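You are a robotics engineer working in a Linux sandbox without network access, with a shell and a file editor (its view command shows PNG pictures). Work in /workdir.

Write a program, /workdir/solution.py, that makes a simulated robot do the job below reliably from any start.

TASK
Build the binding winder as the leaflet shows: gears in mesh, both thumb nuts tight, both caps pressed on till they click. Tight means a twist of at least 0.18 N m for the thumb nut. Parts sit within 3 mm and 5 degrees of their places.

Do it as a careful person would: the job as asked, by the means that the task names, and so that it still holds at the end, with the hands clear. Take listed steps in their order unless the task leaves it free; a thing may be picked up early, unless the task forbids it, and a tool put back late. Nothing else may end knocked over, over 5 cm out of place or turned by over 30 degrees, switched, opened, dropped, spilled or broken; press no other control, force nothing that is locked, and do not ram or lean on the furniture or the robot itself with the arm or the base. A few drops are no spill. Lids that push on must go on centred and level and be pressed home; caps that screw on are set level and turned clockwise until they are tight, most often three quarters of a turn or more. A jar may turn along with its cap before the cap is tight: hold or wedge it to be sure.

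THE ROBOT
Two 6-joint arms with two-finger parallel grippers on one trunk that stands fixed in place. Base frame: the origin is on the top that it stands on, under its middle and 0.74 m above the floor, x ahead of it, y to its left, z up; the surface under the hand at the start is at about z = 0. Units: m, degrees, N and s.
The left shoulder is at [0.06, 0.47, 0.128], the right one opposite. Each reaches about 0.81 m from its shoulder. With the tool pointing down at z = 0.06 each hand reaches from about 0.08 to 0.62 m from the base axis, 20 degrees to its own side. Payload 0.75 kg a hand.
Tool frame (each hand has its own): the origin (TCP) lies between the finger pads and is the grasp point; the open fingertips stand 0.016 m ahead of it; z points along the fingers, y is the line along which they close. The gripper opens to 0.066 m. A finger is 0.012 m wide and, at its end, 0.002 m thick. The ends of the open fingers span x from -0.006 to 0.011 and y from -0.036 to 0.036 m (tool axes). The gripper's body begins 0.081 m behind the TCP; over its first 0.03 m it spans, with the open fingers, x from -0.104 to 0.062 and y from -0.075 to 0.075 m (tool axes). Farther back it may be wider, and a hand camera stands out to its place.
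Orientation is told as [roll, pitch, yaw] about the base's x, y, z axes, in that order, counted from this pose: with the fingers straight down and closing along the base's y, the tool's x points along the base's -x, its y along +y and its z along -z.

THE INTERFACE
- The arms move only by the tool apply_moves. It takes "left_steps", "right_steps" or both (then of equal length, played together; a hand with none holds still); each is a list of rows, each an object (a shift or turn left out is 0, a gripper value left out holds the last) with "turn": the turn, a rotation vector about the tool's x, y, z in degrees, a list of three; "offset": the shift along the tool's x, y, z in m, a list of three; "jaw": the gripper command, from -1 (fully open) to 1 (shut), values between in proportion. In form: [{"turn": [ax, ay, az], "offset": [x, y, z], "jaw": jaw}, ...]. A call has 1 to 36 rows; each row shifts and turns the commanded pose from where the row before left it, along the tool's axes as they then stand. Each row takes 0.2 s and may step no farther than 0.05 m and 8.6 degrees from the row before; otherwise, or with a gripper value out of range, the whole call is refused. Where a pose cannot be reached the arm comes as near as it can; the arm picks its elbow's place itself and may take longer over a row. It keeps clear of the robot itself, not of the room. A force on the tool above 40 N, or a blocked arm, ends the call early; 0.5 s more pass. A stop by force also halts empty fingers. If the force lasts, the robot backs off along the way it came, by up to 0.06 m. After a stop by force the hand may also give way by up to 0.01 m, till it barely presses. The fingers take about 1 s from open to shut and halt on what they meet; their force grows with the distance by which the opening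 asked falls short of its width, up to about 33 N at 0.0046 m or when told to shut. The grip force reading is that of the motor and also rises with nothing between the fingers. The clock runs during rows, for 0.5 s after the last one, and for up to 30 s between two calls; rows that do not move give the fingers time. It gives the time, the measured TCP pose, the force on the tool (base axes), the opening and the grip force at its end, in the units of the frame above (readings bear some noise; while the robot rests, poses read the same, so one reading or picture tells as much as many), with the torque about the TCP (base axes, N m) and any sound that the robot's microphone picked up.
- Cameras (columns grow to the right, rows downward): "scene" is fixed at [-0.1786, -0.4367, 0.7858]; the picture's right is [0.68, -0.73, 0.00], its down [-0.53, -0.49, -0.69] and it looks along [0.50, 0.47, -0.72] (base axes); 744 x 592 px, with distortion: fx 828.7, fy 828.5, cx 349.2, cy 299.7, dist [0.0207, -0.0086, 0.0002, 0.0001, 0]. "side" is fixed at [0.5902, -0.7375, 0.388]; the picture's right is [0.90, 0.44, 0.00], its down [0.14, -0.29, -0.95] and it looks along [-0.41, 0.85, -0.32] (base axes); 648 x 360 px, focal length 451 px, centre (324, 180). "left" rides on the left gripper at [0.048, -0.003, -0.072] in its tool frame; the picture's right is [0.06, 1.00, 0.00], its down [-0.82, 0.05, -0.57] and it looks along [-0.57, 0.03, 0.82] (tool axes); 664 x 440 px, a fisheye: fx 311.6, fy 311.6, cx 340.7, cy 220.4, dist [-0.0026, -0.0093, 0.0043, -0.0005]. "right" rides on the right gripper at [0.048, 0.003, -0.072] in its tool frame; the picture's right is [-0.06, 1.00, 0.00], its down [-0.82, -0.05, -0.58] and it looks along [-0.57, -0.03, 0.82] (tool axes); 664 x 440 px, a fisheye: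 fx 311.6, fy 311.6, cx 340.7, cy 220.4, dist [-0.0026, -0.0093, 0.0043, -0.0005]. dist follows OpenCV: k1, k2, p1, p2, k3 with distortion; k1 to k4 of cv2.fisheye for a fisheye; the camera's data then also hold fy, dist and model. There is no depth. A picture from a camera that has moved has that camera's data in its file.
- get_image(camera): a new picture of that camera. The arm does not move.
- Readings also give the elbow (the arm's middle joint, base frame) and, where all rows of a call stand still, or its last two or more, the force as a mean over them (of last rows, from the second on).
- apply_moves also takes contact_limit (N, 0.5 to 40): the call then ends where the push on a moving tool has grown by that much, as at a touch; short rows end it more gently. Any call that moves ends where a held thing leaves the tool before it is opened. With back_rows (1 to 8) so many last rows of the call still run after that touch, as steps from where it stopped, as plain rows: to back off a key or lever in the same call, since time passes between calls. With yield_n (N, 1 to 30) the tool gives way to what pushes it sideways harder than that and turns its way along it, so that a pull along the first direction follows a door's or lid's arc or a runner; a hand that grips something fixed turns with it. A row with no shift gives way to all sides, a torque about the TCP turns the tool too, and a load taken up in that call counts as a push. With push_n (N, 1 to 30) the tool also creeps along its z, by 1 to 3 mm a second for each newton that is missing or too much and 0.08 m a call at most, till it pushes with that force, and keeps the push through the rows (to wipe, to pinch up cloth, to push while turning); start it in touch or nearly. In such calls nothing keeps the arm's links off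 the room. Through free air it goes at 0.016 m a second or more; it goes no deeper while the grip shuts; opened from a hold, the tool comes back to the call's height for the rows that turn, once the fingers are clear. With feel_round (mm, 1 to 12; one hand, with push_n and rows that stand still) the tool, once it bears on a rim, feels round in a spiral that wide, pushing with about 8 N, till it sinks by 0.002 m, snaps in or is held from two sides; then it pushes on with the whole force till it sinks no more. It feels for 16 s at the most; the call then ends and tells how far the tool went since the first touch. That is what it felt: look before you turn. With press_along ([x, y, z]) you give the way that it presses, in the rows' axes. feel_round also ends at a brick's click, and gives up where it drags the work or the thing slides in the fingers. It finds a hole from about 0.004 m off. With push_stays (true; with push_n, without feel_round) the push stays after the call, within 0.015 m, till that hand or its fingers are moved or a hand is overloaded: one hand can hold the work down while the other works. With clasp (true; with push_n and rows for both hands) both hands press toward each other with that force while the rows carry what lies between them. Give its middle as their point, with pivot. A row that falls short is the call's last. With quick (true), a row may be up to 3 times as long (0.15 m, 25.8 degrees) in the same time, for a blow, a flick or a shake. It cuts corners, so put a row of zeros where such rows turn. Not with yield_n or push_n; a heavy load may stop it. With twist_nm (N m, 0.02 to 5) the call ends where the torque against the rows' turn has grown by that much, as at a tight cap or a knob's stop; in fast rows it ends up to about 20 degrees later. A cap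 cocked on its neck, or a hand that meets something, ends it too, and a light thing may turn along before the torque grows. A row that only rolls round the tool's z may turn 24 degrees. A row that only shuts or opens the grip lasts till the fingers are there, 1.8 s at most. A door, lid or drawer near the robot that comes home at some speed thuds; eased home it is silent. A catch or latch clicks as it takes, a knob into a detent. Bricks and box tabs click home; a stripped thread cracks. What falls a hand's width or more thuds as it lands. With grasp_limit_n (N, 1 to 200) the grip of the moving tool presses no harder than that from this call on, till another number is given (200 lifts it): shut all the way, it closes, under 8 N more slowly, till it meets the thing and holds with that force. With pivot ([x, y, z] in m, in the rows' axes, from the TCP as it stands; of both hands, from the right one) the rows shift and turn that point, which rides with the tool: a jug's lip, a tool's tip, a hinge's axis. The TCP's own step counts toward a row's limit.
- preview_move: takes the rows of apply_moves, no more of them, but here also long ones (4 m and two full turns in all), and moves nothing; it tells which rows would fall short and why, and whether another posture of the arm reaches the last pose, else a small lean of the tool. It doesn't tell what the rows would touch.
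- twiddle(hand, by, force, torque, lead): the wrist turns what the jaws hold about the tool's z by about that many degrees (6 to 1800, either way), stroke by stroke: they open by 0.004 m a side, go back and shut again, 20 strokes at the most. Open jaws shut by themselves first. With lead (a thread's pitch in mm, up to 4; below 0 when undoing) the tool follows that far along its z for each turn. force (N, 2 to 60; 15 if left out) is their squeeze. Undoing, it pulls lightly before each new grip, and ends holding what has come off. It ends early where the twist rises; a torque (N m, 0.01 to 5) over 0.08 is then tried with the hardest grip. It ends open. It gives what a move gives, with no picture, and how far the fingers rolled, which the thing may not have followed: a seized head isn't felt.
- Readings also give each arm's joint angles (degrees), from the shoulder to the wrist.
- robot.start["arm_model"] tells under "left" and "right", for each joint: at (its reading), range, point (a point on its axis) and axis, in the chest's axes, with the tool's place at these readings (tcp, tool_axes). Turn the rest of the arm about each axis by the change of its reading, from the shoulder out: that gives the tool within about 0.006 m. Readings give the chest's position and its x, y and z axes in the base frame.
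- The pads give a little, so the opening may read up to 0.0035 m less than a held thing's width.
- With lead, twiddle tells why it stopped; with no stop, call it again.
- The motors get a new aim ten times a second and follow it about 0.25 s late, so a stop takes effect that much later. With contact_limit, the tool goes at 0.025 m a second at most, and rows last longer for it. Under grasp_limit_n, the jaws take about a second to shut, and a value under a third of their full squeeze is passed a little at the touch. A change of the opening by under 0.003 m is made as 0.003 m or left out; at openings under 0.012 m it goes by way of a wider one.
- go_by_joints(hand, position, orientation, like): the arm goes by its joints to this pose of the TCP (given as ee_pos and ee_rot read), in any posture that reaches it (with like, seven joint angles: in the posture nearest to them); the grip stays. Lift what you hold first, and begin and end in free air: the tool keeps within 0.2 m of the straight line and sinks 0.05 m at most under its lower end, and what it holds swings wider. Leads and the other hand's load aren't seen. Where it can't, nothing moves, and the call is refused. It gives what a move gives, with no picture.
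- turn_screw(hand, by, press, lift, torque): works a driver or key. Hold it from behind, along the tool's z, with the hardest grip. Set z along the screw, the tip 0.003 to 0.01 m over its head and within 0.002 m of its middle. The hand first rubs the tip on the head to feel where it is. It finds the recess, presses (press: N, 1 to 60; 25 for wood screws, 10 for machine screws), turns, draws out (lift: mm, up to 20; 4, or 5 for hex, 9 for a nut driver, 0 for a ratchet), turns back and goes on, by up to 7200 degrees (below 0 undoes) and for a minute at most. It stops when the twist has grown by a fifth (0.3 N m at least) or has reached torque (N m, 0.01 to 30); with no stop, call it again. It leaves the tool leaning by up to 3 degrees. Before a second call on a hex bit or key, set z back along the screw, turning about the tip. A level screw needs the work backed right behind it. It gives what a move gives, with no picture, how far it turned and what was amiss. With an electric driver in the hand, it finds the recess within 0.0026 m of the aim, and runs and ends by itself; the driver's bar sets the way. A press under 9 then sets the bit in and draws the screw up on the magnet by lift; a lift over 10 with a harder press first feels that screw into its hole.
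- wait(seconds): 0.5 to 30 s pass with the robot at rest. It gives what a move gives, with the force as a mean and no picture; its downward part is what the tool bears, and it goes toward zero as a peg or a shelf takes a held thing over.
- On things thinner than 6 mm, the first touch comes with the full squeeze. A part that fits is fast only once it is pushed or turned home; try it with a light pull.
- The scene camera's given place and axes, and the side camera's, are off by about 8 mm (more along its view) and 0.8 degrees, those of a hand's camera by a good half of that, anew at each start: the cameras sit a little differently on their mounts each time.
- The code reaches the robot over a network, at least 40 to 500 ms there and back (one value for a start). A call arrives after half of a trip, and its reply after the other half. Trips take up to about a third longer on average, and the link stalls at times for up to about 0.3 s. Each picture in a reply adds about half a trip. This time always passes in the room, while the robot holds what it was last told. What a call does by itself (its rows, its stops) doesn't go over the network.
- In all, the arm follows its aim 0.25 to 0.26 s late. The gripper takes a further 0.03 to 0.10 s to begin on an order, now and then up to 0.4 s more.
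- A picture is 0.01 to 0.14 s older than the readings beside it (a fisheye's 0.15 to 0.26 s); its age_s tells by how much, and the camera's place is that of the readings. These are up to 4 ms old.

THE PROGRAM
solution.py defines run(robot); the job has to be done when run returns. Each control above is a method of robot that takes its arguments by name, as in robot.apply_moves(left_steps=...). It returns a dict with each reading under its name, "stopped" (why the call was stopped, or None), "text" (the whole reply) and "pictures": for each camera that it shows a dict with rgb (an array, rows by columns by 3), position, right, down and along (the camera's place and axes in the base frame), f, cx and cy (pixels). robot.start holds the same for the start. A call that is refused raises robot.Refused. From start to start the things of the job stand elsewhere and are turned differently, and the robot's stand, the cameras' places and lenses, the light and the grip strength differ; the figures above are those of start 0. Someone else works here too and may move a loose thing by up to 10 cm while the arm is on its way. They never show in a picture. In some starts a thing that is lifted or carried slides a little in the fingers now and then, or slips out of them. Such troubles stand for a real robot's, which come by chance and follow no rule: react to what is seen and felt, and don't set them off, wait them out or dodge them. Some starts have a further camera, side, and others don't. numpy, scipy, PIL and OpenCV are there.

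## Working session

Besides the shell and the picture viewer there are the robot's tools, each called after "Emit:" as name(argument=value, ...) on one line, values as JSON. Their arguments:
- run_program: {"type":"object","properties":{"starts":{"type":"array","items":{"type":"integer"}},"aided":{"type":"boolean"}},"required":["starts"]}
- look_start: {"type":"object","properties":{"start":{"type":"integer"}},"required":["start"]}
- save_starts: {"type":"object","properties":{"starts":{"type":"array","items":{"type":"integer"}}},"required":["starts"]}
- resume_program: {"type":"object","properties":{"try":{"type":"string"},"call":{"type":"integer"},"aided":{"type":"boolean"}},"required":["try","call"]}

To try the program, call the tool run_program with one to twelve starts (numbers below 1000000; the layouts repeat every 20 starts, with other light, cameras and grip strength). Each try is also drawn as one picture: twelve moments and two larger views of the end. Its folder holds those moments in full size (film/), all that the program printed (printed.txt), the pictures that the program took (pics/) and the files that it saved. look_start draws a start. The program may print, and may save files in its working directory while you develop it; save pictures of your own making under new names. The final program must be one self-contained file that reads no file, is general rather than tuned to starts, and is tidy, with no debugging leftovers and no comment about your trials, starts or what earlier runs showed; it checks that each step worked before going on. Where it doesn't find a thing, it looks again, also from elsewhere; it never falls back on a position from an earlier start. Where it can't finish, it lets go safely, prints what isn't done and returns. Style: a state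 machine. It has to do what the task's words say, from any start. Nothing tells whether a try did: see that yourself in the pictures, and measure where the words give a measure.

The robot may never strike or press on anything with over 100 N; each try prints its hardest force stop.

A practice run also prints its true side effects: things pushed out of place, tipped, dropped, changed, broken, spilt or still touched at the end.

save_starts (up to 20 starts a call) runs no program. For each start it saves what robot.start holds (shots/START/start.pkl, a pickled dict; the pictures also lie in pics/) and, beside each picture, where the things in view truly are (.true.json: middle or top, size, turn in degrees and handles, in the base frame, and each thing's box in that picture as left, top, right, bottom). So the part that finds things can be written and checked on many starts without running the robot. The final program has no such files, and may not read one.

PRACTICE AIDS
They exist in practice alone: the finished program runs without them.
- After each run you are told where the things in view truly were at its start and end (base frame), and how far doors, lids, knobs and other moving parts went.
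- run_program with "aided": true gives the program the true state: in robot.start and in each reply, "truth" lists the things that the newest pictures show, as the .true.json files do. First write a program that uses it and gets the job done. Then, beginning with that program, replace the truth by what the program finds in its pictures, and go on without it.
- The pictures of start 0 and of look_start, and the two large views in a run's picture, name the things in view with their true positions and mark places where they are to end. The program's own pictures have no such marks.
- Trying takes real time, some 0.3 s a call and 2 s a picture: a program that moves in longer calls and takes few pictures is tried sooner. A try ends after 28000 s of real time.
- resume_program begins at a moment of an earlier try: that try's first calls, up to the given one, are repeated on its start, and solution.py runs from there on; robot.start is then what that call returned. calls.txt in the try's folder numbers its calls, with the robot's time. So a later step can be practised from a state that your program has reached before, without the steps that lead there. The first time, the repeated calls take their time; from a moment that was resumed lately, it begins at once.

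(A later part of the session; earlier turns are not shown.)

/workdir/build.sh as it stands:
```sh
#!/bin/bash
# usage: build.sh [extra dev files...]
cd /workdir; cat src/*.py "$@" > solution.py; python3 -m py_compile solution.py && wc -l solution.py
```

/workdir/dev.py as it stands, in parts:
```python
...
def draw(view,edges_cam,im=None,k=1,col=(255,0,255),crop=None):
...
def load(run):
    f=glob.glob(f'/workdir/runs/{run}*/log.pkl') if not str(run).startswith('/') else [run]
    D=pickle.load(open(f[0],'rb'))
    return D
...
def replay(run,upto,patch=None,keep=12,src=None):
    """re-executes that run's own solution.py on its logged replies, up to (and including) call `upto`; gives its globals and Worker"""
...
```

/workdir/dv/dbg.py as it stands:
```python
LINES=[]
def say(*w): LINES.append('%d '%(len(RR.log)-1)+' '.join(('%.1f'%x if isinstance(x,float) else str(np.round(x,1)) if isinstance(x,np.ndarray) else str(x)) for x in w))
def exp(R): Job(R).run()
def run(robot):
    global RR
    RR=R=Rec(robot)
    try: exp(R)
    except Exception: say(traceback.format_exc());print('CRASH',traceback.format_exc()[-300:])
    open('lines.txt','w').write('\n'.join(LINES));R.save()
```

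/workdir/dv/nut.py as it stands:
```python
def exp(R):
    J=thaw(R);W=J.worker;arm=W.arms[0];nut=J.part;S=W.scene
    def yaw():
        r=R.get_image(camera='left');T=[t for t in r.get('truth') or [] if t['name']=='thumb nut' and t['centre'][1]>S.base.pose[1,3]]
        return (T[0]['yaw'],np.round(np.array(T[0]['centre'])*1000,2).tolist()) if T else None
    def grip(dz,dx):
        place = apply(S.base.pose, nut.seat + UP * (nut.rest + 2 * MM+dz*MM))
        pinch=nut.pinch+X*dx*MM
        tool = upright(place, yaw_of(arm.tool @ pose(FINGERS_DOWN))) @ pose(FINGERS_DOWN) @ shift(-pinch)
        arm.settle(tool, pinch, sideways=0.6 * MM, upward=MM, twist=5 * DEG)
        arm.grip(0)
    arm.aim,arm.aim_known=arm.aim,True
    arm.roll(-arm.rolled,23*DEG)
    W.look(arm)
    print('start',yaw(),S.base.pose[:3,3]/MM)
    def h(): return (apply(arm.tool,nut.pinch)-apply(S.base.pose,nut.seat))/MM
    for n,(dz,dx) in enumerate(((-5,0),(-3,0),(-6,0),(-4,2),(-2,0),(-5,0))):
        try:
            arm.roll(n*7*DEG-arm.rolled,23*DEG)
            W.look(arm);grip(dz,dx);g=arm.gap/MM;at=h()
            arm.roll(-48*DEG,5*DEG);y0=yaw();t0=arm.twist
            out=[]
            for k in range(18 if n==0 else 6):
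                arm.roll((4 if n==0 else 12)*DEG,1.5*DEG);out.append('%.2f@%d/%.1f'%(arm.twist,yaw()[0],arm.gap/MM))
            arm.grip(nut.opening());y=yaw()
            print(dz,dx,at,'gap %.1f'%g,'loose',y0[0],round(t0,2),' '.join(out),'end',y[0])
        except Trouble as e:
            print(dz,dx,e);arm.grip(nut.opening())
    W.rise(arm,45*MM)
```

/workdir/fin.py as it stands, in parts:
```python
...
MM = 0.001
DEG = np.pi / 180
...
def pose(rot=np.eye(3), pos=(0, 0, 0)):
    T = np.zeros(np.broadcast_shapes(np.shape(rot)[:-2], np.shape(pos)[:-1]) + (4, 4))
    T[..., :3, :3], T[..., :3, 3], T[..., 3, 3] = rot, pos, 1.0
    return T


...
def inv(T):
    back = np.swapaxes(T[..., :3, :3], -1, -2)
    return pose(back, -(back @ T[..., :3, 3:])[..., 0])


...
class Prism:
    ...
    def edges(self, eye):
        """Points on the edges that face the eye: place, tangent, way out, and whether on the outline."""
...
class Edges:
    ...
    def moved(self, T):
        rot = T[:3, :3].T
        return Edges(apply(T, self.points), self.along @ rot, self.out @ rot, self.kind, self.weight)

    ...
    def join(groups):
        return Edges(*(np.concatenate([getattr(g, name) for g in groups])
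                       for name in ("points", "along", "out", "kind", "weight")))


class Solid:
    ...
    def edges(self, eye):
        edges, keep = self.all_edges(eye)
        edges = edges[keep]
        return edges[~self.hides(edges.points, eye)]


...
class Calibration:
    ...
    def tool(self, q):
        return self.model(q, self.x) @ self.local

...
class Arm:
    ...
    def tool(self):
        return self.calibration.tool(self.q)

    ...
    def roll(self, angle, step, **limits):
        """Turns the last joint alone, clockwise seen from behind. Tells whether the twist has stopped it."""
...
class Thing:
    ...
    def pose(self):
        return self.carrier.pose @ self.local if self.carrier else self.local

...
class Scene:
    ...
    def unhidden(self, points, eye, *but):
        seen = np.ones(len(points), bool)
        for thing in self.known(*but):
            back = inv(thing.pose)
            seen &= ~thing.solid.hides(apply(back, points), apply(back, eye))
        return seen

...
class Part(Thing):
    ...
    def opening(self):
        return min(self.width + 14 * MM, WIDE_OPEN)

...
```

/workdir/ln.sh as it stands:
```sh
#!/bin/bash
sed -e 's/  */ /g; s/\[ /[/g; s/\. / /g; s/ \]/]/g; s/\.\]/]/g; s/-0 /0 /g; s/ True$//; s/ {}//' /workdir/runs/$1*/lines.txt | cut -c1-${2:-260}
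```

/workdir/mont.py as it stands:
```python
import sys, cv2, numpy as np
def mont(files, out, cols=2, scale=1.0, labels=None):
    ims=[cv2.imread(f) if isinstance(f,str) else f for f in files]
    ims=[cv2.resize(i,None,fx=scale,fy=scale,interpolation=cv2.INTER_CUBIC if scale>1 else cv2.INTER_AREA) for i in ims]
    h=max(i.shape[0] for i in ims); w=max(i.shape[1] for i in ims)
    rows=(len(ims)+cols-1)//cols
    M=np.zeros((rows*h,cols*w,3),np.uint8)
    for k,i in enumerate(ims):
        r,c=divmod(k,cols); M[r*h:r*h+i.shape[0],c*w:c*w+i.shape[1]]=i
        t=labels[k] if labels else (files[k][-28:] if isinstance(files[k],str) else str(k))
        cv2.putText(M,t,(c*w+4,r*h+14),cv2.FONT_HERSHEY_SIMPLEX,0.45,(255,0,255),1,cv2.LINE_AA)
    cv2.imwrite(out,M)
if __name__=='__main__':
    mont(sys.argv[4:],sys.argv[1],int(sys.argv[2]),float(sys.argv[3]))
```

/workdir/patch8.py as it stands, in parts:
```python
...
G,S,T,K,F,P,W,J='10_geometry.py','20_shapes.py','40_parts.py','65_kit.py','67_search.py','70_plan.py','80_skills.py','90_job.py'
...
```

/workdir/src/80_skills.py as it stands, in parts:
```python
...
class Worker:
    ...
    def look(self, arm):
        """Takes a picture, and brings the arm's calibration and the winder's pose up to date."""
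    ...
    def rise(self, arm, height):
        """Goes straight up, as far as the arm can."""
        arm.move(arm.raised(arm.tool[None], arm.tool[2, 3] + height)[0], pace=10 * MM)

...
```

Emit:
resume_program(try="020_start66", call=413, aided=true)

```text
start 66: the program ran to its end; ended at 1014 s after 153 calls; force stops 0; side effects: none; picture: runs/023_start66/film.png
truly, at the start (base frame, m): large gear middle [0.158, -0.085, 0.033], turned 108.0 degrees; small gear middle [0.302, 0.386, 0.043], turned 117.0 degrees; middle gear middle [0.151, 0.142, 0.011], turned -105.0 degrees; bridge plate middle [0.445, 0.05, 0.028], turned -90.0 degrees; crank middle [0.412, -0.197, 0.032], turned -143.0 degrees; binding reel middle [0.406, 0.282, 0.024], turned 115.0 degrees; thumb nut middle [0.322, 0.226, 0.02], turned 0.0 degrees; thumb nut middle [0.39, -0.125, 0.02], turned -155.0 degrees; crank cap middle [0.384, -0.068, 0.019], turned 62.0 degrees; reel cap middle [0.39, 0.071, 0.019], turned -109.0 degrees; winder base middle [0.305, 0.05, 0.041], turned -90.0 degrees; grey project board middle [0.35, 0.05, 0.012], turned -90.0 degrees; winder leaflet middle [0.627, 0.032, 0.133], turned -89.0 degrees; turned star flag middle [0.395, -0.394, 0.001], its own corners [[0.422, -0.432, 0.001], [0.421, -0.356, 0.001], [0.322, -0.394, 0.0], [0.322, -0.394, 0.0]], 100% lying open; turned holly flag middle [0.267, -0.396, 0.001], its own corners [[0.291, -0.435, 0.001], [0.294, -0.36, 0.001], [0.194, -0.393, 0.0], [0.194, -0.393, 0.0]], 100% lying open
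truly, at the end (base frame, m): large gear middle [0.308, -0.007, 0.056], turned -2.0 degrees; small gear middle [0.311, 0.096, 0.061], turned 84.0 degrees; middle gear middle [0.31, 0.054, 0.041], turned -91.0 degrees; bridge plate middle [0.309, 0.046, 0.056], turned -92.0 degrees; crank middle [0.412, -0.197, 0.032], turned -143.0 degrees; binding reel middle [0.407, 0.282, 0.024], turned 115.0 degrees; thumb nut middle [0.313, 0.17, 0.068], turned -23.0 degrees; thumb nut middle [0.305, -0.08, 0.068], turned 176.0 degrees; crank cap middle [0.385, -0.068, 0.019], turned 62.0 degrees; reel cap middle [0.391, 0.071, 0.019], turned -109.0 degrees; winder base middle [0.309, 0.045, 0.041], turned -92.0 degrees; grey project board middle [0.351, 0.05, 0.012], turned -90.0 degrees; turned star flag middle [0.395, -0.394, 0.001], its own corners [[0.422, -0.432, 0.001], [0.421, -0.356, 0.001], [0.322, -0.394, 0.0], [0.322, -0.394, 0.0]], 100% lying open; turned holly flag middle [0.267, -0.396, 0.001], its own corners [[0.291, -0.435, 0.001], [0.294, -0.36, 0.001], [0.194, -0.393, 0.0], [0.194, -0.393, 0.0]], 100% lying open; turned deer flag middle [0.394, -0.505, 0.001], its own corners [[0.42, -0.543, 0.001], [0.42, -0.467, 0.001], [0.32, -0.505, 0.001], [0.32, -0.505, 0.001]], 100% lying open; turned forest flag middle [0.259, -0.521, 0.001], its own corners [[0.272, -0.564, 0.001], [0.296, -0.493, 0.001], [0.189, -0.499, 0.0], [0.189, -0.499, 0.0]], 100% lying open
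start (-17.0, [306.0, 175.0, 68.0]) [307.8   47.92  12.  ]
-5 0 [0.56 0.69 2.59] gap 24.7 loose -17.0 -0.28 0.14@-17/25.2 0.21@-17/25.0 0.15@-17/24.7 0.20@-17/24.7 0.20@-17/25.0 0.25@-17/25.2 0.23@-18/25.2 0.15@-18/25.2 0.19@-18/25.2 0.10@-18/25.2 0.12@-18/25.2 0.23@-18/25.0 0.20@-18/24.7 0.15@-18/24.7 0.24@-18/25.2 0.23@-18/25.2 0.23@-19/25.2 0.16@-19/25.2 end -19.0
-3 0 [ 0.31 -0.19  4.21] gap 25.0 loose -18.0 -0.19 0.20@-18/24.7 0.23@-19/25.2 0.11@-19/25.2 0.18@-19/24.7 0.16@-19/25.2 0.09@-19/25.2 end -19.0
-6 0 the left hand was stopped: stopped in row 9 (left hand): the held thing left the tool; the commanded pose is now the measured one
-4 2 [ 0.33 -2.68  4.31] gap 25.2 loose -22.0 -0.17 0.22@-22/25.2 0.11@-22/25.2 0.19@-22/24.7 0.24@-22/25.2 0.16@-22/25.2 0.18@-22/24.7 end -22.0
-2 0 [ 0.09 -0.04  5.71] gap 25.2 loose -22.0 -0.24 0.18@-22/24.7 0.10@-22/24.7 0.10@-22/24.4 0.15@-23/23.4 0.10@-23/22.9 0.11@-23/21.6 end -23.0
-5 0 [ 0.04 -0.7   3.25] gap 25.0 loose -23.0 -0.12 0.17@-23/25.2 0.15@-23/25.0 0.21@-23/25.2 0.15@-23/25.2 0.11@-23/25.0 0.18@-23/25.2 end -23.0
calls {'apply_moves': (87, 489), 'get_image': (66, 120)} cpu 5
```

```bash
cd /workdir && python3 - <<'EOF'
s=open('dv/nut.py').read()
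a=s.index("    for n,(dz,dx)");b=s.index("    W.rise(arm,45*MM)")
s=s[:a]+'''    for dz,dx,tw,step in ((-2,0,0.21,1.5),(-2,2.5,0.21,1.5),(-2,1.5,0.19,3),(-2,0,0.10,15)):
      out=[]
      for n in range(6):
        try:
            arm.roll((n*6-25)*DEG-arm.rolled,23*DEG)
            W.look(arm);grip(dz,dx);g=arm.gap/MM;at=h();q=arm.q[5]
            st=arm.roll((40 if step<10 else 60)*DEG,step*DEG,twist_nm=tw)
            out.append('g%.1f x%.1f %s %d t%.2f g%.1f'%(g,((h()-at)*MM@arm.tool[:3,0])/MM,'STOP' if st else 'slid',abs(arm.q[5]-q)/DEG,arm.twist,arm.gap/MM))
            arm.grip(nut.opening())
        except Trouble as e:
            out.append(str(e)[-70:]);arm.grip(nut.opening())
      print(dz,dx,tw,step,yaw(),S.base.pose[:2,3]/MM,'\\n   '+'\\n   '.join(out))
'''+s[b:]
open('dv/nut.py','w').write(s)
EOF
./build.sh dv/rec.py dv/dbg.py dv/state.py dv/nut.py
python3 - <<'EOF'
import glob,re
for f in sorted(glob.glob('/workdir/runs/0[12][0-9]*/lines.txt')):
    if int(f.split('/')[3][:3]) not in (17,20): continue
    out=[];tot=0;n=0
    for l in open(f):
        w=l.split()
        if len(w)>3 and w[1]=='stroke':
            tot+=abs(float(w[2]));n+=1
            if w[5]=='True': out.append('%d'%tot)
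        if len(w)>3 and w[1]=='slow': out.append('S' if w[5]=='True' else 's')
        if '== choose thumb nut' in l: out.append('|');tot=0
    print(f.split('/')[3],' '.join(out))
EOF
```

```text
2385 solution.py
017_start46 2194 S S | 2198 s S S |
017_start47 2199 S s s | 2186 S S |
017_start48 2178 S s S | 2204 S S |
017_start49 2188 S s S | 2211 S S |
017_start50 2188 S S | 2195 S S |
017_start51 2181 S S | 2223 s s s 2230 s s s 2237 S S |
017_start53 2198 S S | 2216 S S |
017_start54 2180 S S | 2186 S S |
017_start55 2193 S S | 2177 S S |
017_start56 2192 S S | 2196 S S |
017_start57 2191 S S | 2196 S S |
017_start58 2180 S S | 2197 S S |
020_start60 2178 S S | 2186 S S |
020_start61 2178 s s S s S | 2205 s S s S |
020_start62 2178 S S | 2205 S S |
020_start63 2193 S S | 2202 S S |
020_start64 2175 S S | 2203 S S |
020_start65 2178 S S | 2209 s s S s S |
020_start66 2218 S s s s S | 2226 s s s 2253 s s s 2285 s s s
020_start67 2196 S S | 2195 s s s 2205 S S |
020_start68 2196 S S | 2220 S S |
020_start69 2202 S s S | 2202 s S s s |
020_start70 
020_start71 709 s s s 2081 S S | 2196 S S |
```

Emit:
resume_program(try="020_start66", call=413, aided=true)

```text
start 66: the program ran to its end; ended at 1211 s after 216 calls; force stops 0; side effects: none; picture: runs/024_start66/film.png
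truly, at the start (base frame, m): large gear middle [0.158, -0.085, 0.033], turned 108.0 degrees; small gear middle [0.302, 0.386, 0.043], turned 117.0 degrees; middle gear middle [0.151, 0.142, 0.011], turned -105.0 degrees; bridge plate middle [0.445, 0.05, 0.028], turned -90.0 degrees; crank middle [0.412, -0.197, 0.032], turned -143.0 degrees; binding reel middle [0.406, 0.282, 0.024], turned 115.0 degrees; thumb nut middle [0.322, 0.226, 0.02], turned 0.0 degrees; thumb nut middle [0.39, -0.125, 0.02], turned -155.0 degrees; crank cap middle [0.384, -0.068, 0.019], turned 62.0 degrees; reel cap middle [0.39, 0.071, 0.019], turned -109.0 degrees; winder base middle [0.305, 0.05, 0.041], turned -90.0 degrees; grey project board middle [0.35, 0.05, 0.012], turned -90.0 degrees; winder leaflet middle [0.627, 0.032, 0.133], turned -89.0 degrees; turned star flag middle [0.395, -0.394, 0.001], its own corners [[0.422, -0.432, 0.001], [0.421, -0.356, 0.001], [0.322, -0.394, 0.0], [0.322, -0.394, 0.0]], 100% lying open; turned holly flag middle [0.267, -0.396, 0.001], its own corners [[0.291, -0.435, 0.001], [0.294, -0.36, 0.001], [0.194, -0.393, 0.0], [0.194, -0.393, 0.0]], 100% lying open
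truly, at the end (base frame, m): large gear middle [0.305, -0.002, 0.056], turned -1.0 degrees; small gear middle [0.306, 0.101, 0.061], turned 86.0 degrees; middle gear middle [0.306, 0.059, 0.041], turned -89.0 degrees; bridge plate middle [0.306, 0.051, 0.056], turned -90.0 degrees; crank middle [0.412, -0.197, 0.032], turned -143.0 degrees; binding reel middle [0.406, 0.282, 0.024], turned 115.0 degrees; thumb nut middle [0.307, 0.175, 0.068], turned -24.0 degrees; thumb nut middle [0.305, -0.075, 0.068], turned 177.0 degrees; crank cap middle [0.384, -0.068, 0.019], turned 62.0 degrees; reel cap middle [0.39, 0.071, 0.019], turned -109.0 degrees; winder base middle [0.306, 0.05, 0.041], turned -90.0 degrees; grey project board middle [0.35, 0.05, 0.012], turned -90.0 degrees; turned star flag middle [0.395, -0.394, 0.001], its own corners [[0.422, -0.432, 0.001], [0.421, -0.356, 0.001], [0.322, -0.394, 0.0], [0.322, -0.394, 0.0]], 100% lying open; turned holly flag middle [0.267, -0.396, 0.001], its own corners [[0.291, -0.435, 0.001], [0.294, -0.36, 0.001], [0.194, -0.393, 0.0], [0.194, -0.393, 0.0]], 100% lying open; turned deer flag middle [0.394, -0.505, 0.001], its own corners [[0.42, -0.543, 0.001], [0.42, -0.467, 0.001], [0.32, -0.505, 0.001], [0.32, -0.505, 0.001]], 100% lying open; turned forest flag middle [0.259, -0.521, 0.001], its own corners [[0.272, -0.564, 0.001], [0.296, -0.493, 0.001], [0.189, -0.499, 0.0], [0.189, -0.499, 0.0]], 100% lying open
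start (-17.0, [306.0, 175.0, 68.0]) [307.8   47.91  12.  ]
-2 0 0.21 1.5 (-20.0, [306.0, 175.0, 68.0]) [307.88  47.62] 
   g25.2 x1.0 STOP 5 t-0.01 g25.2
   g25.5 x-1.0 slid 39 t0.17 g25.5
   g25.2 x-0.2 STOP 23 t-0.04 g25.2
   g25.2 x1.0 STOP 18 t-0.01 g25.2
   g24.7 x0.2 slid 38 t0.18 g24.7
   g24.7 x1.5 STOP 7 t0.01 g25.2
-2 2.5 0.21 1.5 (-23.0, [306.0, 175.0, 68.0]) [307.91  47.68] 
   g25.2 x-1.6 slid 38 t0.23 g25.2
   g25.2 x-0.1 slid 39 t0.15 g25.5
   g25.5 x-1.3 slid 39 t0.08 g25.2
   g25.2 x-1.8 slid 38 t0.10 g25.2
   g25.2 x-1.8 slid 38 t0.10 g25.0
   g25.0 x-3.4 slid 38 t0.13 g25.0
-2 1.5 0.19 3 (-24.0, [307.0, 175.0, 68.0]) [307.98  47.89] 
   g25.0 x1.3 STOP 8 t-0.04 g25.2
   g25.2 x-0.6 slid 38 t0.22 g25.2
   g25.2 x-2.0 slid 39 t0.16 g25.5
   g25.2 x-0.8 slid 39 t0.11 g25.2
   g25.2 x-1.7 slid 38 t0.14 g25.0
   g24.7 x-1.3 slid 38 t0.19 g24.7
-2 0 0.1 15 (-24.0, [307.0, 175.0, 68.0]) [308.02  47.68] 
   g25.0 x3.3 STOP 7 t-0.34 g25.2
   g25.0 x2.9 STOP 4 t-0.15 g25.2
   g25.2 x2.8 STOP 6 t-0.11 g24.4
   g25.2 x0.1 STOP 10 t-0.15 g25.0
   g25.2 x-0.0 STOP 6 t-0.18 g25.2
   g25.0 x0.0 STOP 6 t-0.11 g25.0
calls {'apply_moves': (186, 810), 'get_image': (30, 50)} cpu 11
```

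```bash
cd /workdir && cat > t.py <<'EOF'
from dev import *
G,J,views,D=replay('020_start66',416,keep=4)
print(list(views))
S=J.scene;ims=[]
for i in list(views)[-2:]:
    v=views[i];im=None
    for t in S.things:
        if S.base in (t,t.carrier):
            e=t.edges(v.pose[:3,3]);e=e[S.unhidden(e.points,v.pose[:3,3],t)]
            im=draw(v,e.moved(inv(v.pose)),im,1.4)
    ims.append(im)
cv2.imwrite('o.png',np.hstack(ims))
EOF
python3 t.py
```

```text
[384, 395, 403, 415]
```

View /workdir/o.png

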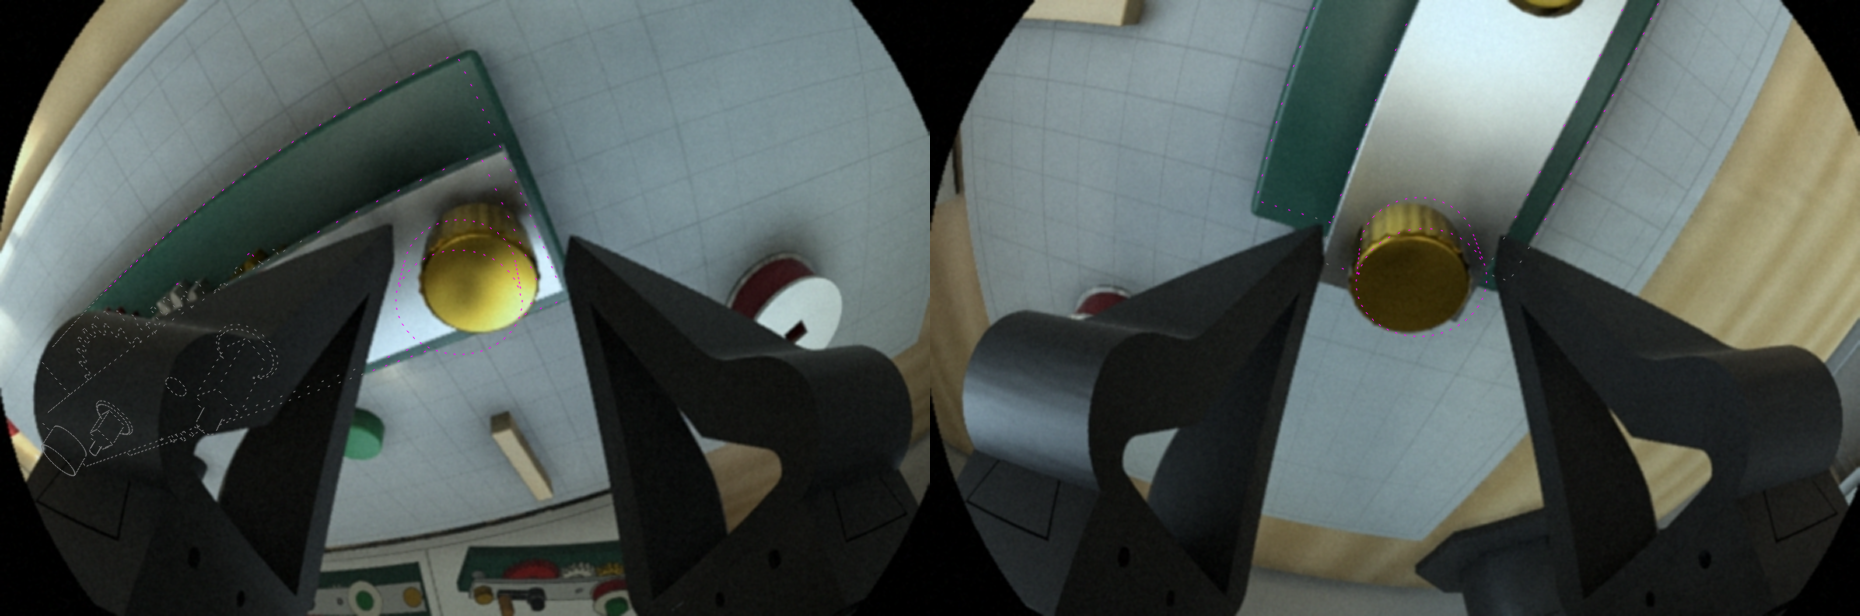

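```bash
cd /workdir && ./ln.sh 020_start71 170 | awk '/fasten thumb nut/{f=1} f{print; n++} n>42{exit}'; cat > t.py <<'EOF'
from dev import *
D=load('020_start71')
L=open(glob.glob('runs/020_start71/lines.txt')[0]).read().split('\n')
k=[int(l.split()[0]) for l in L if ' stroke ' in l][:4]
for i in range(k[0]-3,k[2]+4):
    n,kw,r=D['log'][i]
    s='right'
    if n!='apply_moves':print(i,n);continue
    print(i,len(kw.get(s+'_steps',[])),np.array(r[s+'_ee_pos'])*1000,r[s+'_ee_rot'],r.get(s+'_finger_gap'),r.get(s+'_gripper_force'),r.get(s+'_torque'),r.get(s+'_wrist_force'),(r['stopped'] or '')[:60])
EOF
python3 t.py
```

```text
176 == fasten thumb nut 298.4
179 base 0.78 352 [0.4 -0.2 -0.9]
179 settle [0.5 -0.6 -32.5] [-0.4 -0.1 -0]
180 settle [-1.1 -0.1 -0.2] [0 0.2 -0.3]
181 settle [1 -0.5 0] [0.1 -0.3 -0.3]
182 settle [-0.2 0 0.1] [0.1 0 -0.3]
185 stroke 319.3 7.3 24.0 False [0.2 0.5 6.5]
188 settle [0.3 2.5 7] [0.9 -0.4 -0]
189 settle [0.4 -1.1 -2.5] [-0.6 0.1 0]
190 settle [0.2 -0.9 0.6] [-0.2 0 -0.1]
193 stroke 319.7 6.4 24.0 False [-0.2 -0.2 4.8]
196 base 0.71 297 [-4.1 -10.1 -0.5]
196 settle [-33.8 9.3 7.7] [0.9 0.4 -0]
197 settle [-0.3 -1.2 0.7] [0.1 0.3 0]
198 settle [0.3 1 0.8] [0.5 0.1 -0.2]
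199 settle [-0.6 0.1 0.9] [0.2 0.3 -0.3]
202 stroke 70.2 -5.5 22.1 True [-2.4 -5.4 5.9]
205 base 0.89 522 [-2.1 -3.9 -1.6]
205 settle [-6.6 3.8 2.2] [1.3 -0.4 -0]
206 settle [-0.7 0.6 0.5] [-0.3 -0.5 -0.4]
207 settle [0.2 1.4 0.4] [-0.1 -0.7 -0.1]
208 settle [0.3 -0.7 0.1] [-0.5 -0.4 0.3]
211 slow 49.9 2.9 25.0 False
214 settle [1.1 -0.3 1.9] [-0.2 -0.8 -0]
215 settle [1.4 -0.3 0.1] [-0.3 -0.6 0.1]
216 settle [1 0.2 0.1] [-0.1 -0.5 0.1]
217 settle [-0.2 0.6 -0.2] [0.1 -0.1 0.2]
220 slow 49.8 6.0 25.0 False
223 settle [1.8 -0.2 0.9] [0.1 -0.4 -0]
224 settle [1.2 1.1 0.9] [0.5 -0.1 -0]
225 settle [1.6 -1.1 0.7] [0.1 0 -0]
226 settle [0 -0.7 0.6] [0.1 0.4 -0]
229 slow 50.1 3.4 25.0 False
232 settle [0.8 0.4 4.3] [0.4 0.4 -0]
233 settle [0.6 -1.1 0.5] [0 0.2 -0.2]
234 settle [-0.5 -0.9 0.1] [0 0.6 -0.1]
235 settle [-0.7 -0.6 0.1] [0 0.7 -0.1]
238 stroke 319.9 3.2 25.0 False [-0.2 0.8 6.5]
241 settle [1 1.6 4.4] [0.7 -0.1 -0]
242 settle [0.6 1.1 0.8] [0.2 0 -0.1]
243 settle [1 -0.1 0.1] [-0.1 0 0.1]
244 settle [0.6 -0.3 -0] [-0.2 0.1 0.4]
247 stroke 318.7 3.9 25.0 False [-0.8 0.6 6.7]
182 4 [303.3 -75.1  83.9] [-2.0, -0.5, -143.2] 0.04 0.1 [0.19, -0.03, -0.06] [-0.1, 0.3, -1.3] 
183 2 [303.1 -74.9  84. ] [-1.8, -0.4, -143.1] 0.024 33.5 [0.06, 0.23, -0.02] [1.5, 1.4, 0.9] 
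184 5 [303.1 -74.9  83.9] [-1.8, -0.4, -143.2] 0.024 32.8 [-0.01, 0.05, 0.01] [-0.4, -1.0, 7.8] 
185 23 [303.1 -74.7  82.7] [-1.7, 1.0, -102.6] 0.024 33.0 [0.07, -0.04, 0.07] [-1.6, -2.1, 5.5] 
186 2 [302.7 -74.6  82.9] [-1.9, 1.0, -102.6] 0.04 0.1 [0.12, -0.15, 0.04] [-3.1, -3.4, -0.4] 
187 15 [302.  -77.6  76.7] [-1.5, -1.3, -143.3] 0.04 0.0 [-0.17, 0.01, 0.04] [-0.1, -0.6, 1.5] 
188 get_image
189 8 [302.5 -74.2  86.4] [-2.4, 0.0, -143.3] 0.04 0.1 [-0.17, 0.04, 0.02] [5.0, 7.3, -0.9] 
190 6 [302.8 -74.4  83.3] [-2.2, -0.3, -143.2] 0.04 0.1 [-0.06, 0.08, -0.03] [-2.4, -3.7, 0.6] 
191 2 [302.5 -75.2  82. ] [-2.0, -0.7, -143.2] 0.024 32.6 [0.31, -0.03, -0.02] [-5.0, -6.9, -0.1] 
192 5 [302.5 -75.2  81.9] [-2.0, -0.7, -143.2] 0.024 32.8 [0.23, -0.12, 0.04] [-3.3, -4.6, 8.7] 
193 23 [302.7 -75.3  80.9] [-2.0, 0.6, -102.9] 0.024 32.6 [0.14, 0.03, 0.06] [-2.4, -4.4, 7.0] 
194 2 [302.2 -75.3  81. ] [-2.3, 0.6, -102.9] 0.04 0.1 [0.11, -0.16, 0.02] [-2.4, -3.9, -1.6] 
195 15 [317.2 -84.2  76. ] [-1.0, -0.7, -145.3] 0.0394 0.1 [0.0, -0.05, -0.13] [3.8, -1.2, 0.3] 
196 get_image
197 32 [284.2 -74.2  83.1] [-1.7, -0.5, -145.4] 0.04 0.1 [-0.1, -0.04, -0.01] [5.8, 9.4, -0.9] 
198 4 [283.7 -76.3  83. ] [-1.5, -0.9, -145.2] 0.04 0.1 [0.14, -0.11, 0.02] [0.7, 1.4, -0.7] 
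199 4 [284.5 -75.5  82.9] [-1.6, -0.6, -145.1] 0.04 0.0 [-0.13, 0.11, -0.05] [2.4, 4.1, 1.3] 
200 2 [280.5 -71.5  82.9] [-2.1, -0.3, -144.6] 0.023 32.6 [-0.07, 0.03, -0.02] [2.1, 7.9, 0.1] 
201 5 [280.7 -71.4  82.4] [-2.1, -0.2, -144.5] 0.0227 33.2 [-0.17, -0.03, 0.01] [-0.3, 1.4, 7.4] 
202 23 [281.7 -80.7  81.8] [1.3, -1.7, 144.8] 0.0221 32.7 [-0.14, -0.1, -0.05] [-1.5, -2.4, 0.4] stopped in row 6 (right hand): the torque grew by the amount
203 2 [281.5 -80.5  81.9] [1.3, -1.8, 145.3] 0.0403 0.2 [0.08, -0.12, 0.02] [-1.7, -2.2, -0.9] 
204 4 [282.  -79.7  81.8] [2.1, 0.0, 84.7] 0.0403 0.6 [-0.17, 0.09, 0.03] [2.3, 4.7, 1.6] 
205 get_image
```

```bash
cd /workdir && cat > t.py <<'EOF'
import glob,re,numpy as np
Z=[]
for f in sorted(glob.glob('/workdir/runs/020*/lines.txt')+glob.glob('/workdir/runs/017*/lines.txt')):
    L=open(f).read().split('\n');z=[]
    for i,l in enumerate(L):
        if ' stroke ' in l and 'False' in l:
            for m in L[i+1:i+4]:
                if 'settle' in m: z.append(float(re.findall(r'\[([^\]]*)\]',m)[0].split()[2]));break
    Z+=z
    if z:print(f.split('/')[3],'max %.1f mean %.1f'%(max(z),np.mean(z)),end=' | ')
print(np.percentile(Z,[10,50,90,99]))
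EOF
python3 t.py; cat src/67_search.py
```

```text
017_start46 max 6.4 mean 4.7 | 017_start47 max 6.8 mean 5.0 | 017_start48 max 7.4 mean 5.5 | 017_start49 max 6.4 mean 5.4 | 017_start50 max 7.4 mean 5.1 | 017_start51 max 6.0 mean 4.7 | 017_start53 max 7.1 mean 5.0 | 017_start54 max 7.1 mean 5.7 | 017_start55 max 7.1 mean 4.8 | 017_start56 max 7.4 mean 5.6 | 017_start57 max 7.3 mean 6.6 | 017_start58 max 7.6 mean 5.1 | 020_start60 max 7.2 mean 5.4 | 020_start61 max 7.5 mean 5.5 | 020_start62 max 7.2 mean 5.5 | 020_start63 max 7.3 mean 5.0 | 020_start64 max 7.0 mean 5.9 | 020_start65 max 7.4 mean 5.4 | 020_start66 max 7.5 mean 5.2 | 020_start67 max 6.6 mean 5.0 | 020_start68 max 6.6 mean 5.3 | 020_start69 max 7.3 mean 4.4 | 020_start71 max 7.7 mean 5.2 | [3.8   5.3   7.    7.525]


# ---------------------------------------------------------------- finding the parts

class Finder:
    """Spots a part by a painted circle seen from above, then lays its whole shape on the pictures."""
    CELL = 2 * MM

    def __init__(self, scene):
        self.scene = scene

    def hints(self, part, view, level):
        """The likeliest places of the part's mark if its foot is about at this level: score, place and view."""
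        across, along = np.arange(-0.3, 0.24, self.CELL), span(0.52, self.CELL)
        cells = np.stack(np.broadcast_arrays(across[:, None], along, part.mark[2] + level), -1)
        places = apply(self.scene.board.pose, cells)
        pixels = view.pixels(places)
        sight = view.pose[:3, 3] - places
        seen = np.float32(view.within(view.free, pixels) & (unit(sight)[..., 2] > 0.5) & (norm(sight) < 0.45))
        edginess, paint = (view.sample(image, pixels) * seen for image in (view.edginess(), view.paint(part.paint)))

        def round_about(values, radius):
            steps = span(radius + 2 * self.CELL, self.CELL)
            ring = ramp(np.abs(np.hypot(steps[:, None], steps) - radius), self.CELL, 0)
            return cv2.filter2D(values, -1, np.float32(ring / ring.sum()))
        rim, inside = part.mark_radii
        score = round_about(edginess, rim) * round_about(paint, inside) * (1 - 0.8 * round_about(edginess, rim + 7 * MM))
        peaks = (score == cv2.dilate(score, np.ones((11, 11), np.uint8))) & (score > 0.08)
        peaks[peaks] = self.scene.unhidden(places[peaks] + UP * 4 * MM, view.pose[:3, 3], part, self.scene.base)
        return [(score[peaks][index], places[peaks][index], view) for index in np.argsort(-score[peaks])[:4]]

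    def supports(self, part, place):
        """The planes that a part near this place may rest on: the board, the table, both at the board's rim,
        or a large flat thing."""
        board, half = self.scene.board.pose, BOARD.prisms[0].half
        local = apply(inv(board), place)[:2]
        side = np.argmax(np.abs(local) - half)
        beyond, out = abs(local[side]) - half[side], np.eye(3)[side] * np.sign(local[side])
        planes = [board @ shift(UP * (BOARD.height + rise)) for rise in part.raised if beyond < 20 * MM]
        if beyond > part.mark_radii[0] - 12 * MM:
            planes.append(board)
        if -20 * MM - part.solid.reach + part.mark_radii[0] < beyond < part.solid.reach + 12 * MM:
            rim = board @ shift(out * half[side] + UP * BOARD.height)
            planes += list(rim @ spin(np.cross(UP, out), np.array([10, 15, 20, 26, 32]) * DEG))
        for thing in self.scene.known(part, self.scene.leaflet):
            slab = thing.solid.prisms[0]
            if slab.reach > 0.1 and slab.outside(apply(inv(thing.pose), place)[:2]) < 20 * MM:
                planes.append(thing.pose @ shift(UP * slab.z1))
        base = self.scene.base.pose
        if norm(apply(inv(base), place)[:2] - part.seat[:2]) < 50 * MM:
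            planes += [base @ shift(UP * (part.seat[2] + height)) for height in part.stops()]
        return planes

    def standing(self, part, place):
        """Planes and poses on them in which a part may be found with its mark near this place."""
        return [(plane, np.eye(4)) for plane in self.supports(part, place)]

    def lying(self, part, place):
        return [(plane, lie) for plane in self.supports(part, place) if tilt_of(plane) < DEG for lie in part.lies()]

    def leaning(self, part, place):
        if BASE.prisms[0].outside(apply(inv(self.scene.base.pose), place)[:2]) > min(part.solid.reach, 60 * MM):
            return []
        tips = pose(turn(np.vstack([np.zeros(3), circle(16 * DEG, 6), circle(32 * DEG, 10)])))
        return [(shift(place + UP * rise) @ tip @ shift(-UP * part.mark[2]), np.eye(4))
                for rise in (-6 * MM, 6 * MM) for tip in tips]

    def settled(self, part, T):
        """The pose laid flat on the level support that it nearly rests on, if there is one."""
        for plane in self.supports(part, apply(T, part.mark)):
            if tilt_of(plane) < DEG and tilt_of(T) < 5 * DEG and abs(plane[2, 3] - T[2, 3]) < 1.5 * MM:
                return upright((*T[:2, 3], plane[2, 3]), yaw_of(T))
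        return T

    def best_guess(self, part, view, starts, reach, ways=None):
        """The best of these poses, each shifted about along two ways, or else on its support."""
        offsets = lattice(span(reach, 1.5 * MM), span(reach, 1.5 * MM))
        offsets = shift(offsets[np.argsort(norm(offsets))] @ (footing(starts[0])[:, :2] if ways is None else ways).T)
        blur = np.clip(round(0.6 * MM * view.focal[0] / norm((view.pose - starts[0])[:3, 3])), 1, 2)
        best, most = None, -np.inf
        for start in starts:
            edges = part.solid.edges(apply(inv(start), view.pose[:3, 3]))
            scores = view.match(edges, inv(view.pose) @ offsets @ start, blur)
            if scores.max() > most:
                best, most = offsets[np.argmax(scores)] @ start, scores.max()
        return best

    def fit(self, part, views, guess, prior=None, reaches=(6, 3, 2)):
        """Fits the part to the views; notes how well its paint shows in the first, and how much of it does."""
        if prior is None:
            prior = stiffness((0.2, 0.2, 4), (4, 4, 0.3)) if tilt_of(guess) < 3 * DEG else stiffness(3, (4, 4, 1.5))
        if fallen(guess) and not part.carrier:
            level = adjoint(pose(guess[:3, :3]))
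            prior = level.T @ stiffness((1, 1, 6), (4, 4, 0.4)) @ level
        solid = part.close_up if part.close_up and isinstance(part.carrier, Arm) else part.solid
        source = self.scene.in_sight(part, guess, solid)
        fit = Fit([(view, view.pose, source) for view in views], guess, prior, reaches)
        view = views[0]
        pixels = view.pixels(apply(fit.pose, part.mark + circle(part.mark_radii[1])))
        fit.paint = np.mean(view.sample(view.paint(part.paint), pixels[view.within(view.free, pixels)]).tolist() or 0.4)
        fit.shown = fit.count / len(solid.edges(apply(inv(fit.pose), view.pose[:3, 3])))
        fit.worth = fit.hits.sum() / (fit.count + 10) - 0.02 * (tilt_of(fit.pose) > 3 * DEG) - 0.04 * fallen(fit.pose)
        return fit

    def examine(self, part, view, place, plane, lie):
        """Fits the part on a plane, with its mark about in line with this place. The hint may be off by some way, for
        a part's side can pass for its top."""
        yaws = np.arange(0, 360, 15) * DEG if fallen(lie) else np.array(part.trial_yaws)
        reach = 12 * MM if fallen(lie) or len(yaws) <= 3 else 3 * MM
        mark = apply(lie, part.mark * (1, 1, 0.5 if fallen(lie) else 1))
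        eye, place = apply(inv(plane), np.array([view.pose[:3, 3], place]))
        spot = eye + (place - eye) * (mark[2] - eye[2]) / (place - eye)[2]
        starts = plane @ upright(spot, yaws) @ shift(-mark) @ lie
        return self.fit(part, [view], self.best_guess(part, view, starts, reach))

    @staticmethod
    def showing(views, T):
        return [view for view in views
                if view.within(view.free, view.pixels(T[:3, 3])) and norm((view.pose - T)[:3, 3]) < 0.42]

    def vacant(self, part, T):
        """Whether the part would find room at this pose."""
        return self.scene.clearance(apply(T, circle(5 * MM, 4) + UP * 6 * MM), part) > 2 * MM

    def candidates(self, part, views, hints, manner):
        """Fits of the part in this manner at the best hints, each to all views that show its place."""
        found = []
        for _, place, view in sorted(hints, key=lambda hint: -hint[0])[:12 if manner == self.standing else 5]:
            fits = [self.examine(part, view, place, plane, lie) for plane, lie in manner(part, place)]
            fits = [fit for fit in fits
                    if fit.share > 0.55 and fit.paint > 0.5 and fit.shown > 0.5 and self.vacant(part, fit.pose)]
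            for fit in sorted(fits, key=lambda fit: -fit.worth)[:3]:
                others = [other for other in self.showing(views, fit.pose) if other is not view]
                found.append(self.fit(part, [view] + others, fit.pose))
                say("  candidate", manner.__name__, fit.pose[:3, 3] / MM, tilt_of(fit.pose) / DEG, "%.2f %.2f" % (fit.share, found[-1].worth), len(others))
            if sum(fit.worth > 0.65 for fit in found) > 2:
                break
        return found

    def find(self, part, views, fresh, least=0.6):
        """Looks for a part in the fresh ones of these views, and notes its pose if all that show the place bear it out.
        A dropped part may have fallen over, or have come to lean on the winder."""
        levels = np.array([9, 34, 59]) * MM if part.dropped else [part.raised[0] + 9 * MM]
        hints = [hint for view in fresh for level in levels for hint in self.hints(part, view, level)]
        found, of_seat = [], self.showing(views, self.scene.base.pose @ shift(part.seat))
        if part.last_seen is not None and of_seat:
            found = [fit for fit in self.on_pin(part, of_seat, part.last_seen) if fit.paint > 0.4 and fit.worth > 0.55]
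        if part.pose is not None and self.showing(views, part.pose):
            found.append(self.fit(part, self.showing(views, part.pose), part.pose))
        found += self.candidates(part, views, hints, self.standing)
        for manner in (self.lying, self.leaning):
            if part.dropped and not any(fit.worth > 0.74 for fit in found):
                found += self.candidates(part, views, hints, manner)
        best = max(found, key=lambda fit: fit.worth, default=None)
        say("best", part.name, best and "%.2f" % best.worth, *("%.2f" % f.worth for f in sorted(found, key=lambda f: -f.worth) if norm((f.pose - best.pose)[:3, 3]) > 0.02))
        if best is None or best.worth < least:
            part.put(None)
        else:
            part.put(self.settled(part, best.pose))
            self.vote(part, self.showing(views, best.pose))
            if isinstance(part, Puck) and part.dropped:
                self.tell_ends(part, views)

    def follow(self, part, view, reach):
        """Refits a part that should lie within reach of where it was; tells whether it does."""
        starts = part.pose @ spin(UP, np.array(part.near_yaws))
        fit = max((self.fit(part, [view], guess) for guess in (part.pose, self.best_guess(part, view, starts, reach))),
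                  key=lambda fit: fit.worth)
        say("follow %.2f %.1f" % (fit.share, fit.paint), fit.count, nudge_of(inv(part.pose) @ fit.pose) / spreads(1, 1))
        return self.accept(part, fit, part.carrier)

    @staticmethod
    def accept(part, fit, carrier):
        believable = fit.worth > (0.7 if fit.paint < 0.4 else 0.52 if part.paint == "white" else 0.42)
        if believable:
            part.put(fit.pose, carrier)
        return believable

    def follow_held(self, part, view):
        """Refits a part in the fingers, where it may have slid and swung."""
        hand, was = part.carrier.pose, part.pose
        firm, loose = stiffness((part.sway, part.sway, 3), (0.7, 0.7, 1.5)), stiffness(part.swing, 3)
        fits = [self.fit(part, [view], was, firm, (5, 3, 2)), self.fit(part, [view], was, loose, (12, 6, 3, 2))]
        if max(fit.worth for fit in fits) < 0.72:
            swung = hand @ shift(FINGERTIP) @ spin(Y, span(6, 1.5) * part.swing * DEG) @ shift(-FINGERTIP) @ part.local
            fits.append(self.fit(part, [view], self.best_guess(part, view, swung, 12 * MM, hand[:3, ::2][:, :2]), loose))
        fits[0].worth += 0.05
        pads = apply(hand, FINGERTIP - np.outer((0, 5, 10), UP * MM))
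        for fit in fits:
            fit.worth *= part.solid.distance(apply(inv(fit.pose), pads)).min() < MM
        fit = max(fits, key=lambda fit: fit.worth)
        say("held", *("%.2f" % f.worth for f in fits), "p%.1f" % fit.paint, nudge_of(inv(hand) @ fit.pose @ inv(part.local))[:3] / DEG, (inv(hand) @ fit.pose - part.local)[:3, 3] / MM)
        return self.accept(part, fit, part.carrier)

    def on_pin(self, part, views, last):
        """Fits at each height at which the part may have come to rest on its pin, turned as it last was."""
        base = self.scene.base.pose
        starts = [base @ upright(part.seat + UP * height, yaw_of(inv(base) @ last)) for height in part.stops()]
        return [self.fit(part, views, start, stiffness((0.4, 0.4, 4), (0.6, 0.6, 0.1))) for start in starts]

    def follow_seated(self, part, view):
        """Refits a part on its pin; in doubt it is as high as the hand felt it to be."""
        fits = self.on_pin(part, [view], part.pose)
        fit = max(fits, key=lambda fit: fit.worth + 0.1 * (abs(fit.pose[2, 3] - part.pose[2, 3]) < 1.5 * MM))
        say("on pin", *("%.0f:%.2f" % (h / MM, f.worth) for h, f in zip(part.stops(), fits)), "p%.1f" % fit.paint)
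        return self.accept(part, fit, self.scene.base) and part.over_seat(self.scene.base)

    def follow_turn(self, part, view):
        """Keeps a seated part's yaw up to date, for the gears turn when they are touched. Tells whether it shows."""
        if len(part.trial_yaws) == 1 or isinstance(part, Plate) or norm((view.pose - part.pose)[:3, 3]) > 0.2:
            return False
        prior = stiffness((0.01, 0.01, 4), (0.3, 0.3, 0.01))
        fits = [self.fit(part, [view], start, prior, (4, 2)) for start in part.pose @ spin(UP, np.array(part.near_yaws))]
        fits[0].worth += 0.04
        fit = max(fits, key=lambda fit: fit.worth)
        shows = fit.worth > 0.5 and np.linalg.inv(fit.information)[2, 2] < DEG ** 2
        if shows:
            say("  turned", part.name, yaw_of(inv(part.pose) @ fit.pose) / DEG, "%.2f" % fit.worth) if abs(yaw_of(inv(part.pose) @ fit.pose)) > 1.5 * DEG else 0
            part.put(part.pose @ spin(UP, yaw_of(inv(part.pose) @ fit.pose)), part.carrier)
        return shows

    def vote(self, thing, views):
        """Decides between turns that look alike but for one telltale feature."""
        if thing.telltale is None or not views or fallen(thing.pose):
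            return
        poses, scores = thing.pose @ spin(UP, np.array(thing.lookalikes)), []
        for T in poses:
            sight = self.scene.in_sight(thing, T, thing.telltale)
            fit = Fit([(view, view.pose, sight) for view in views], T, stiffness(0.1, 0.1), (2,))
            scores.append(np.sum(fit.merit / (1 + (fit.miss / 0.7) ** 2)) / (fit.count + 5))
        say("vote", thing.name, np.array(scores) * 10)
        scores[0] += 0.02
        thing.put(poses[np.argmax(scores)], thing.carrier)

    def tell_ends(self, puck, views):
        """Turns a dropped nut or cap end for end if the dark spot of its hole is not where it is taken to be. In doubt
        it points as it did when it was last seen."""
        ends = puck.pose, puck.pose @ shift(UP * puck.solid.height) @ spin(Y, np.pi)
        score = 0.0 if puck.last_seen is None else 0.03 * puck.last_seen[:3, 2] @ puck.pose[:3, 2]
        for view, (end, sign) in itertools.product(views, zip(ends, (1, -1))):
            eye = apply(inv(end), view.pose[:3, 3])
            centre, ring = (view.pixels(apply(end, circle(radius))) for radius in (0.7 * MM, 6 * MM))
            if unit(eye)[2] < -0.4 and norm(eye) < 0.3 and view.within(view.free, ring).all():
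                dark, light = (np.median(view.sample(view.rgb, pixels).sum(1)) + 15 for pixels in (centre, ring))
                say("  end", sign, "%.2f %.2f" % (unit(eye)[2], dark / light), norm(eye) / MM)
                score -= sign * unit(eye)[2] * (0.65 - dark / light)
        puck.put(ends[int(score < 0)])
```

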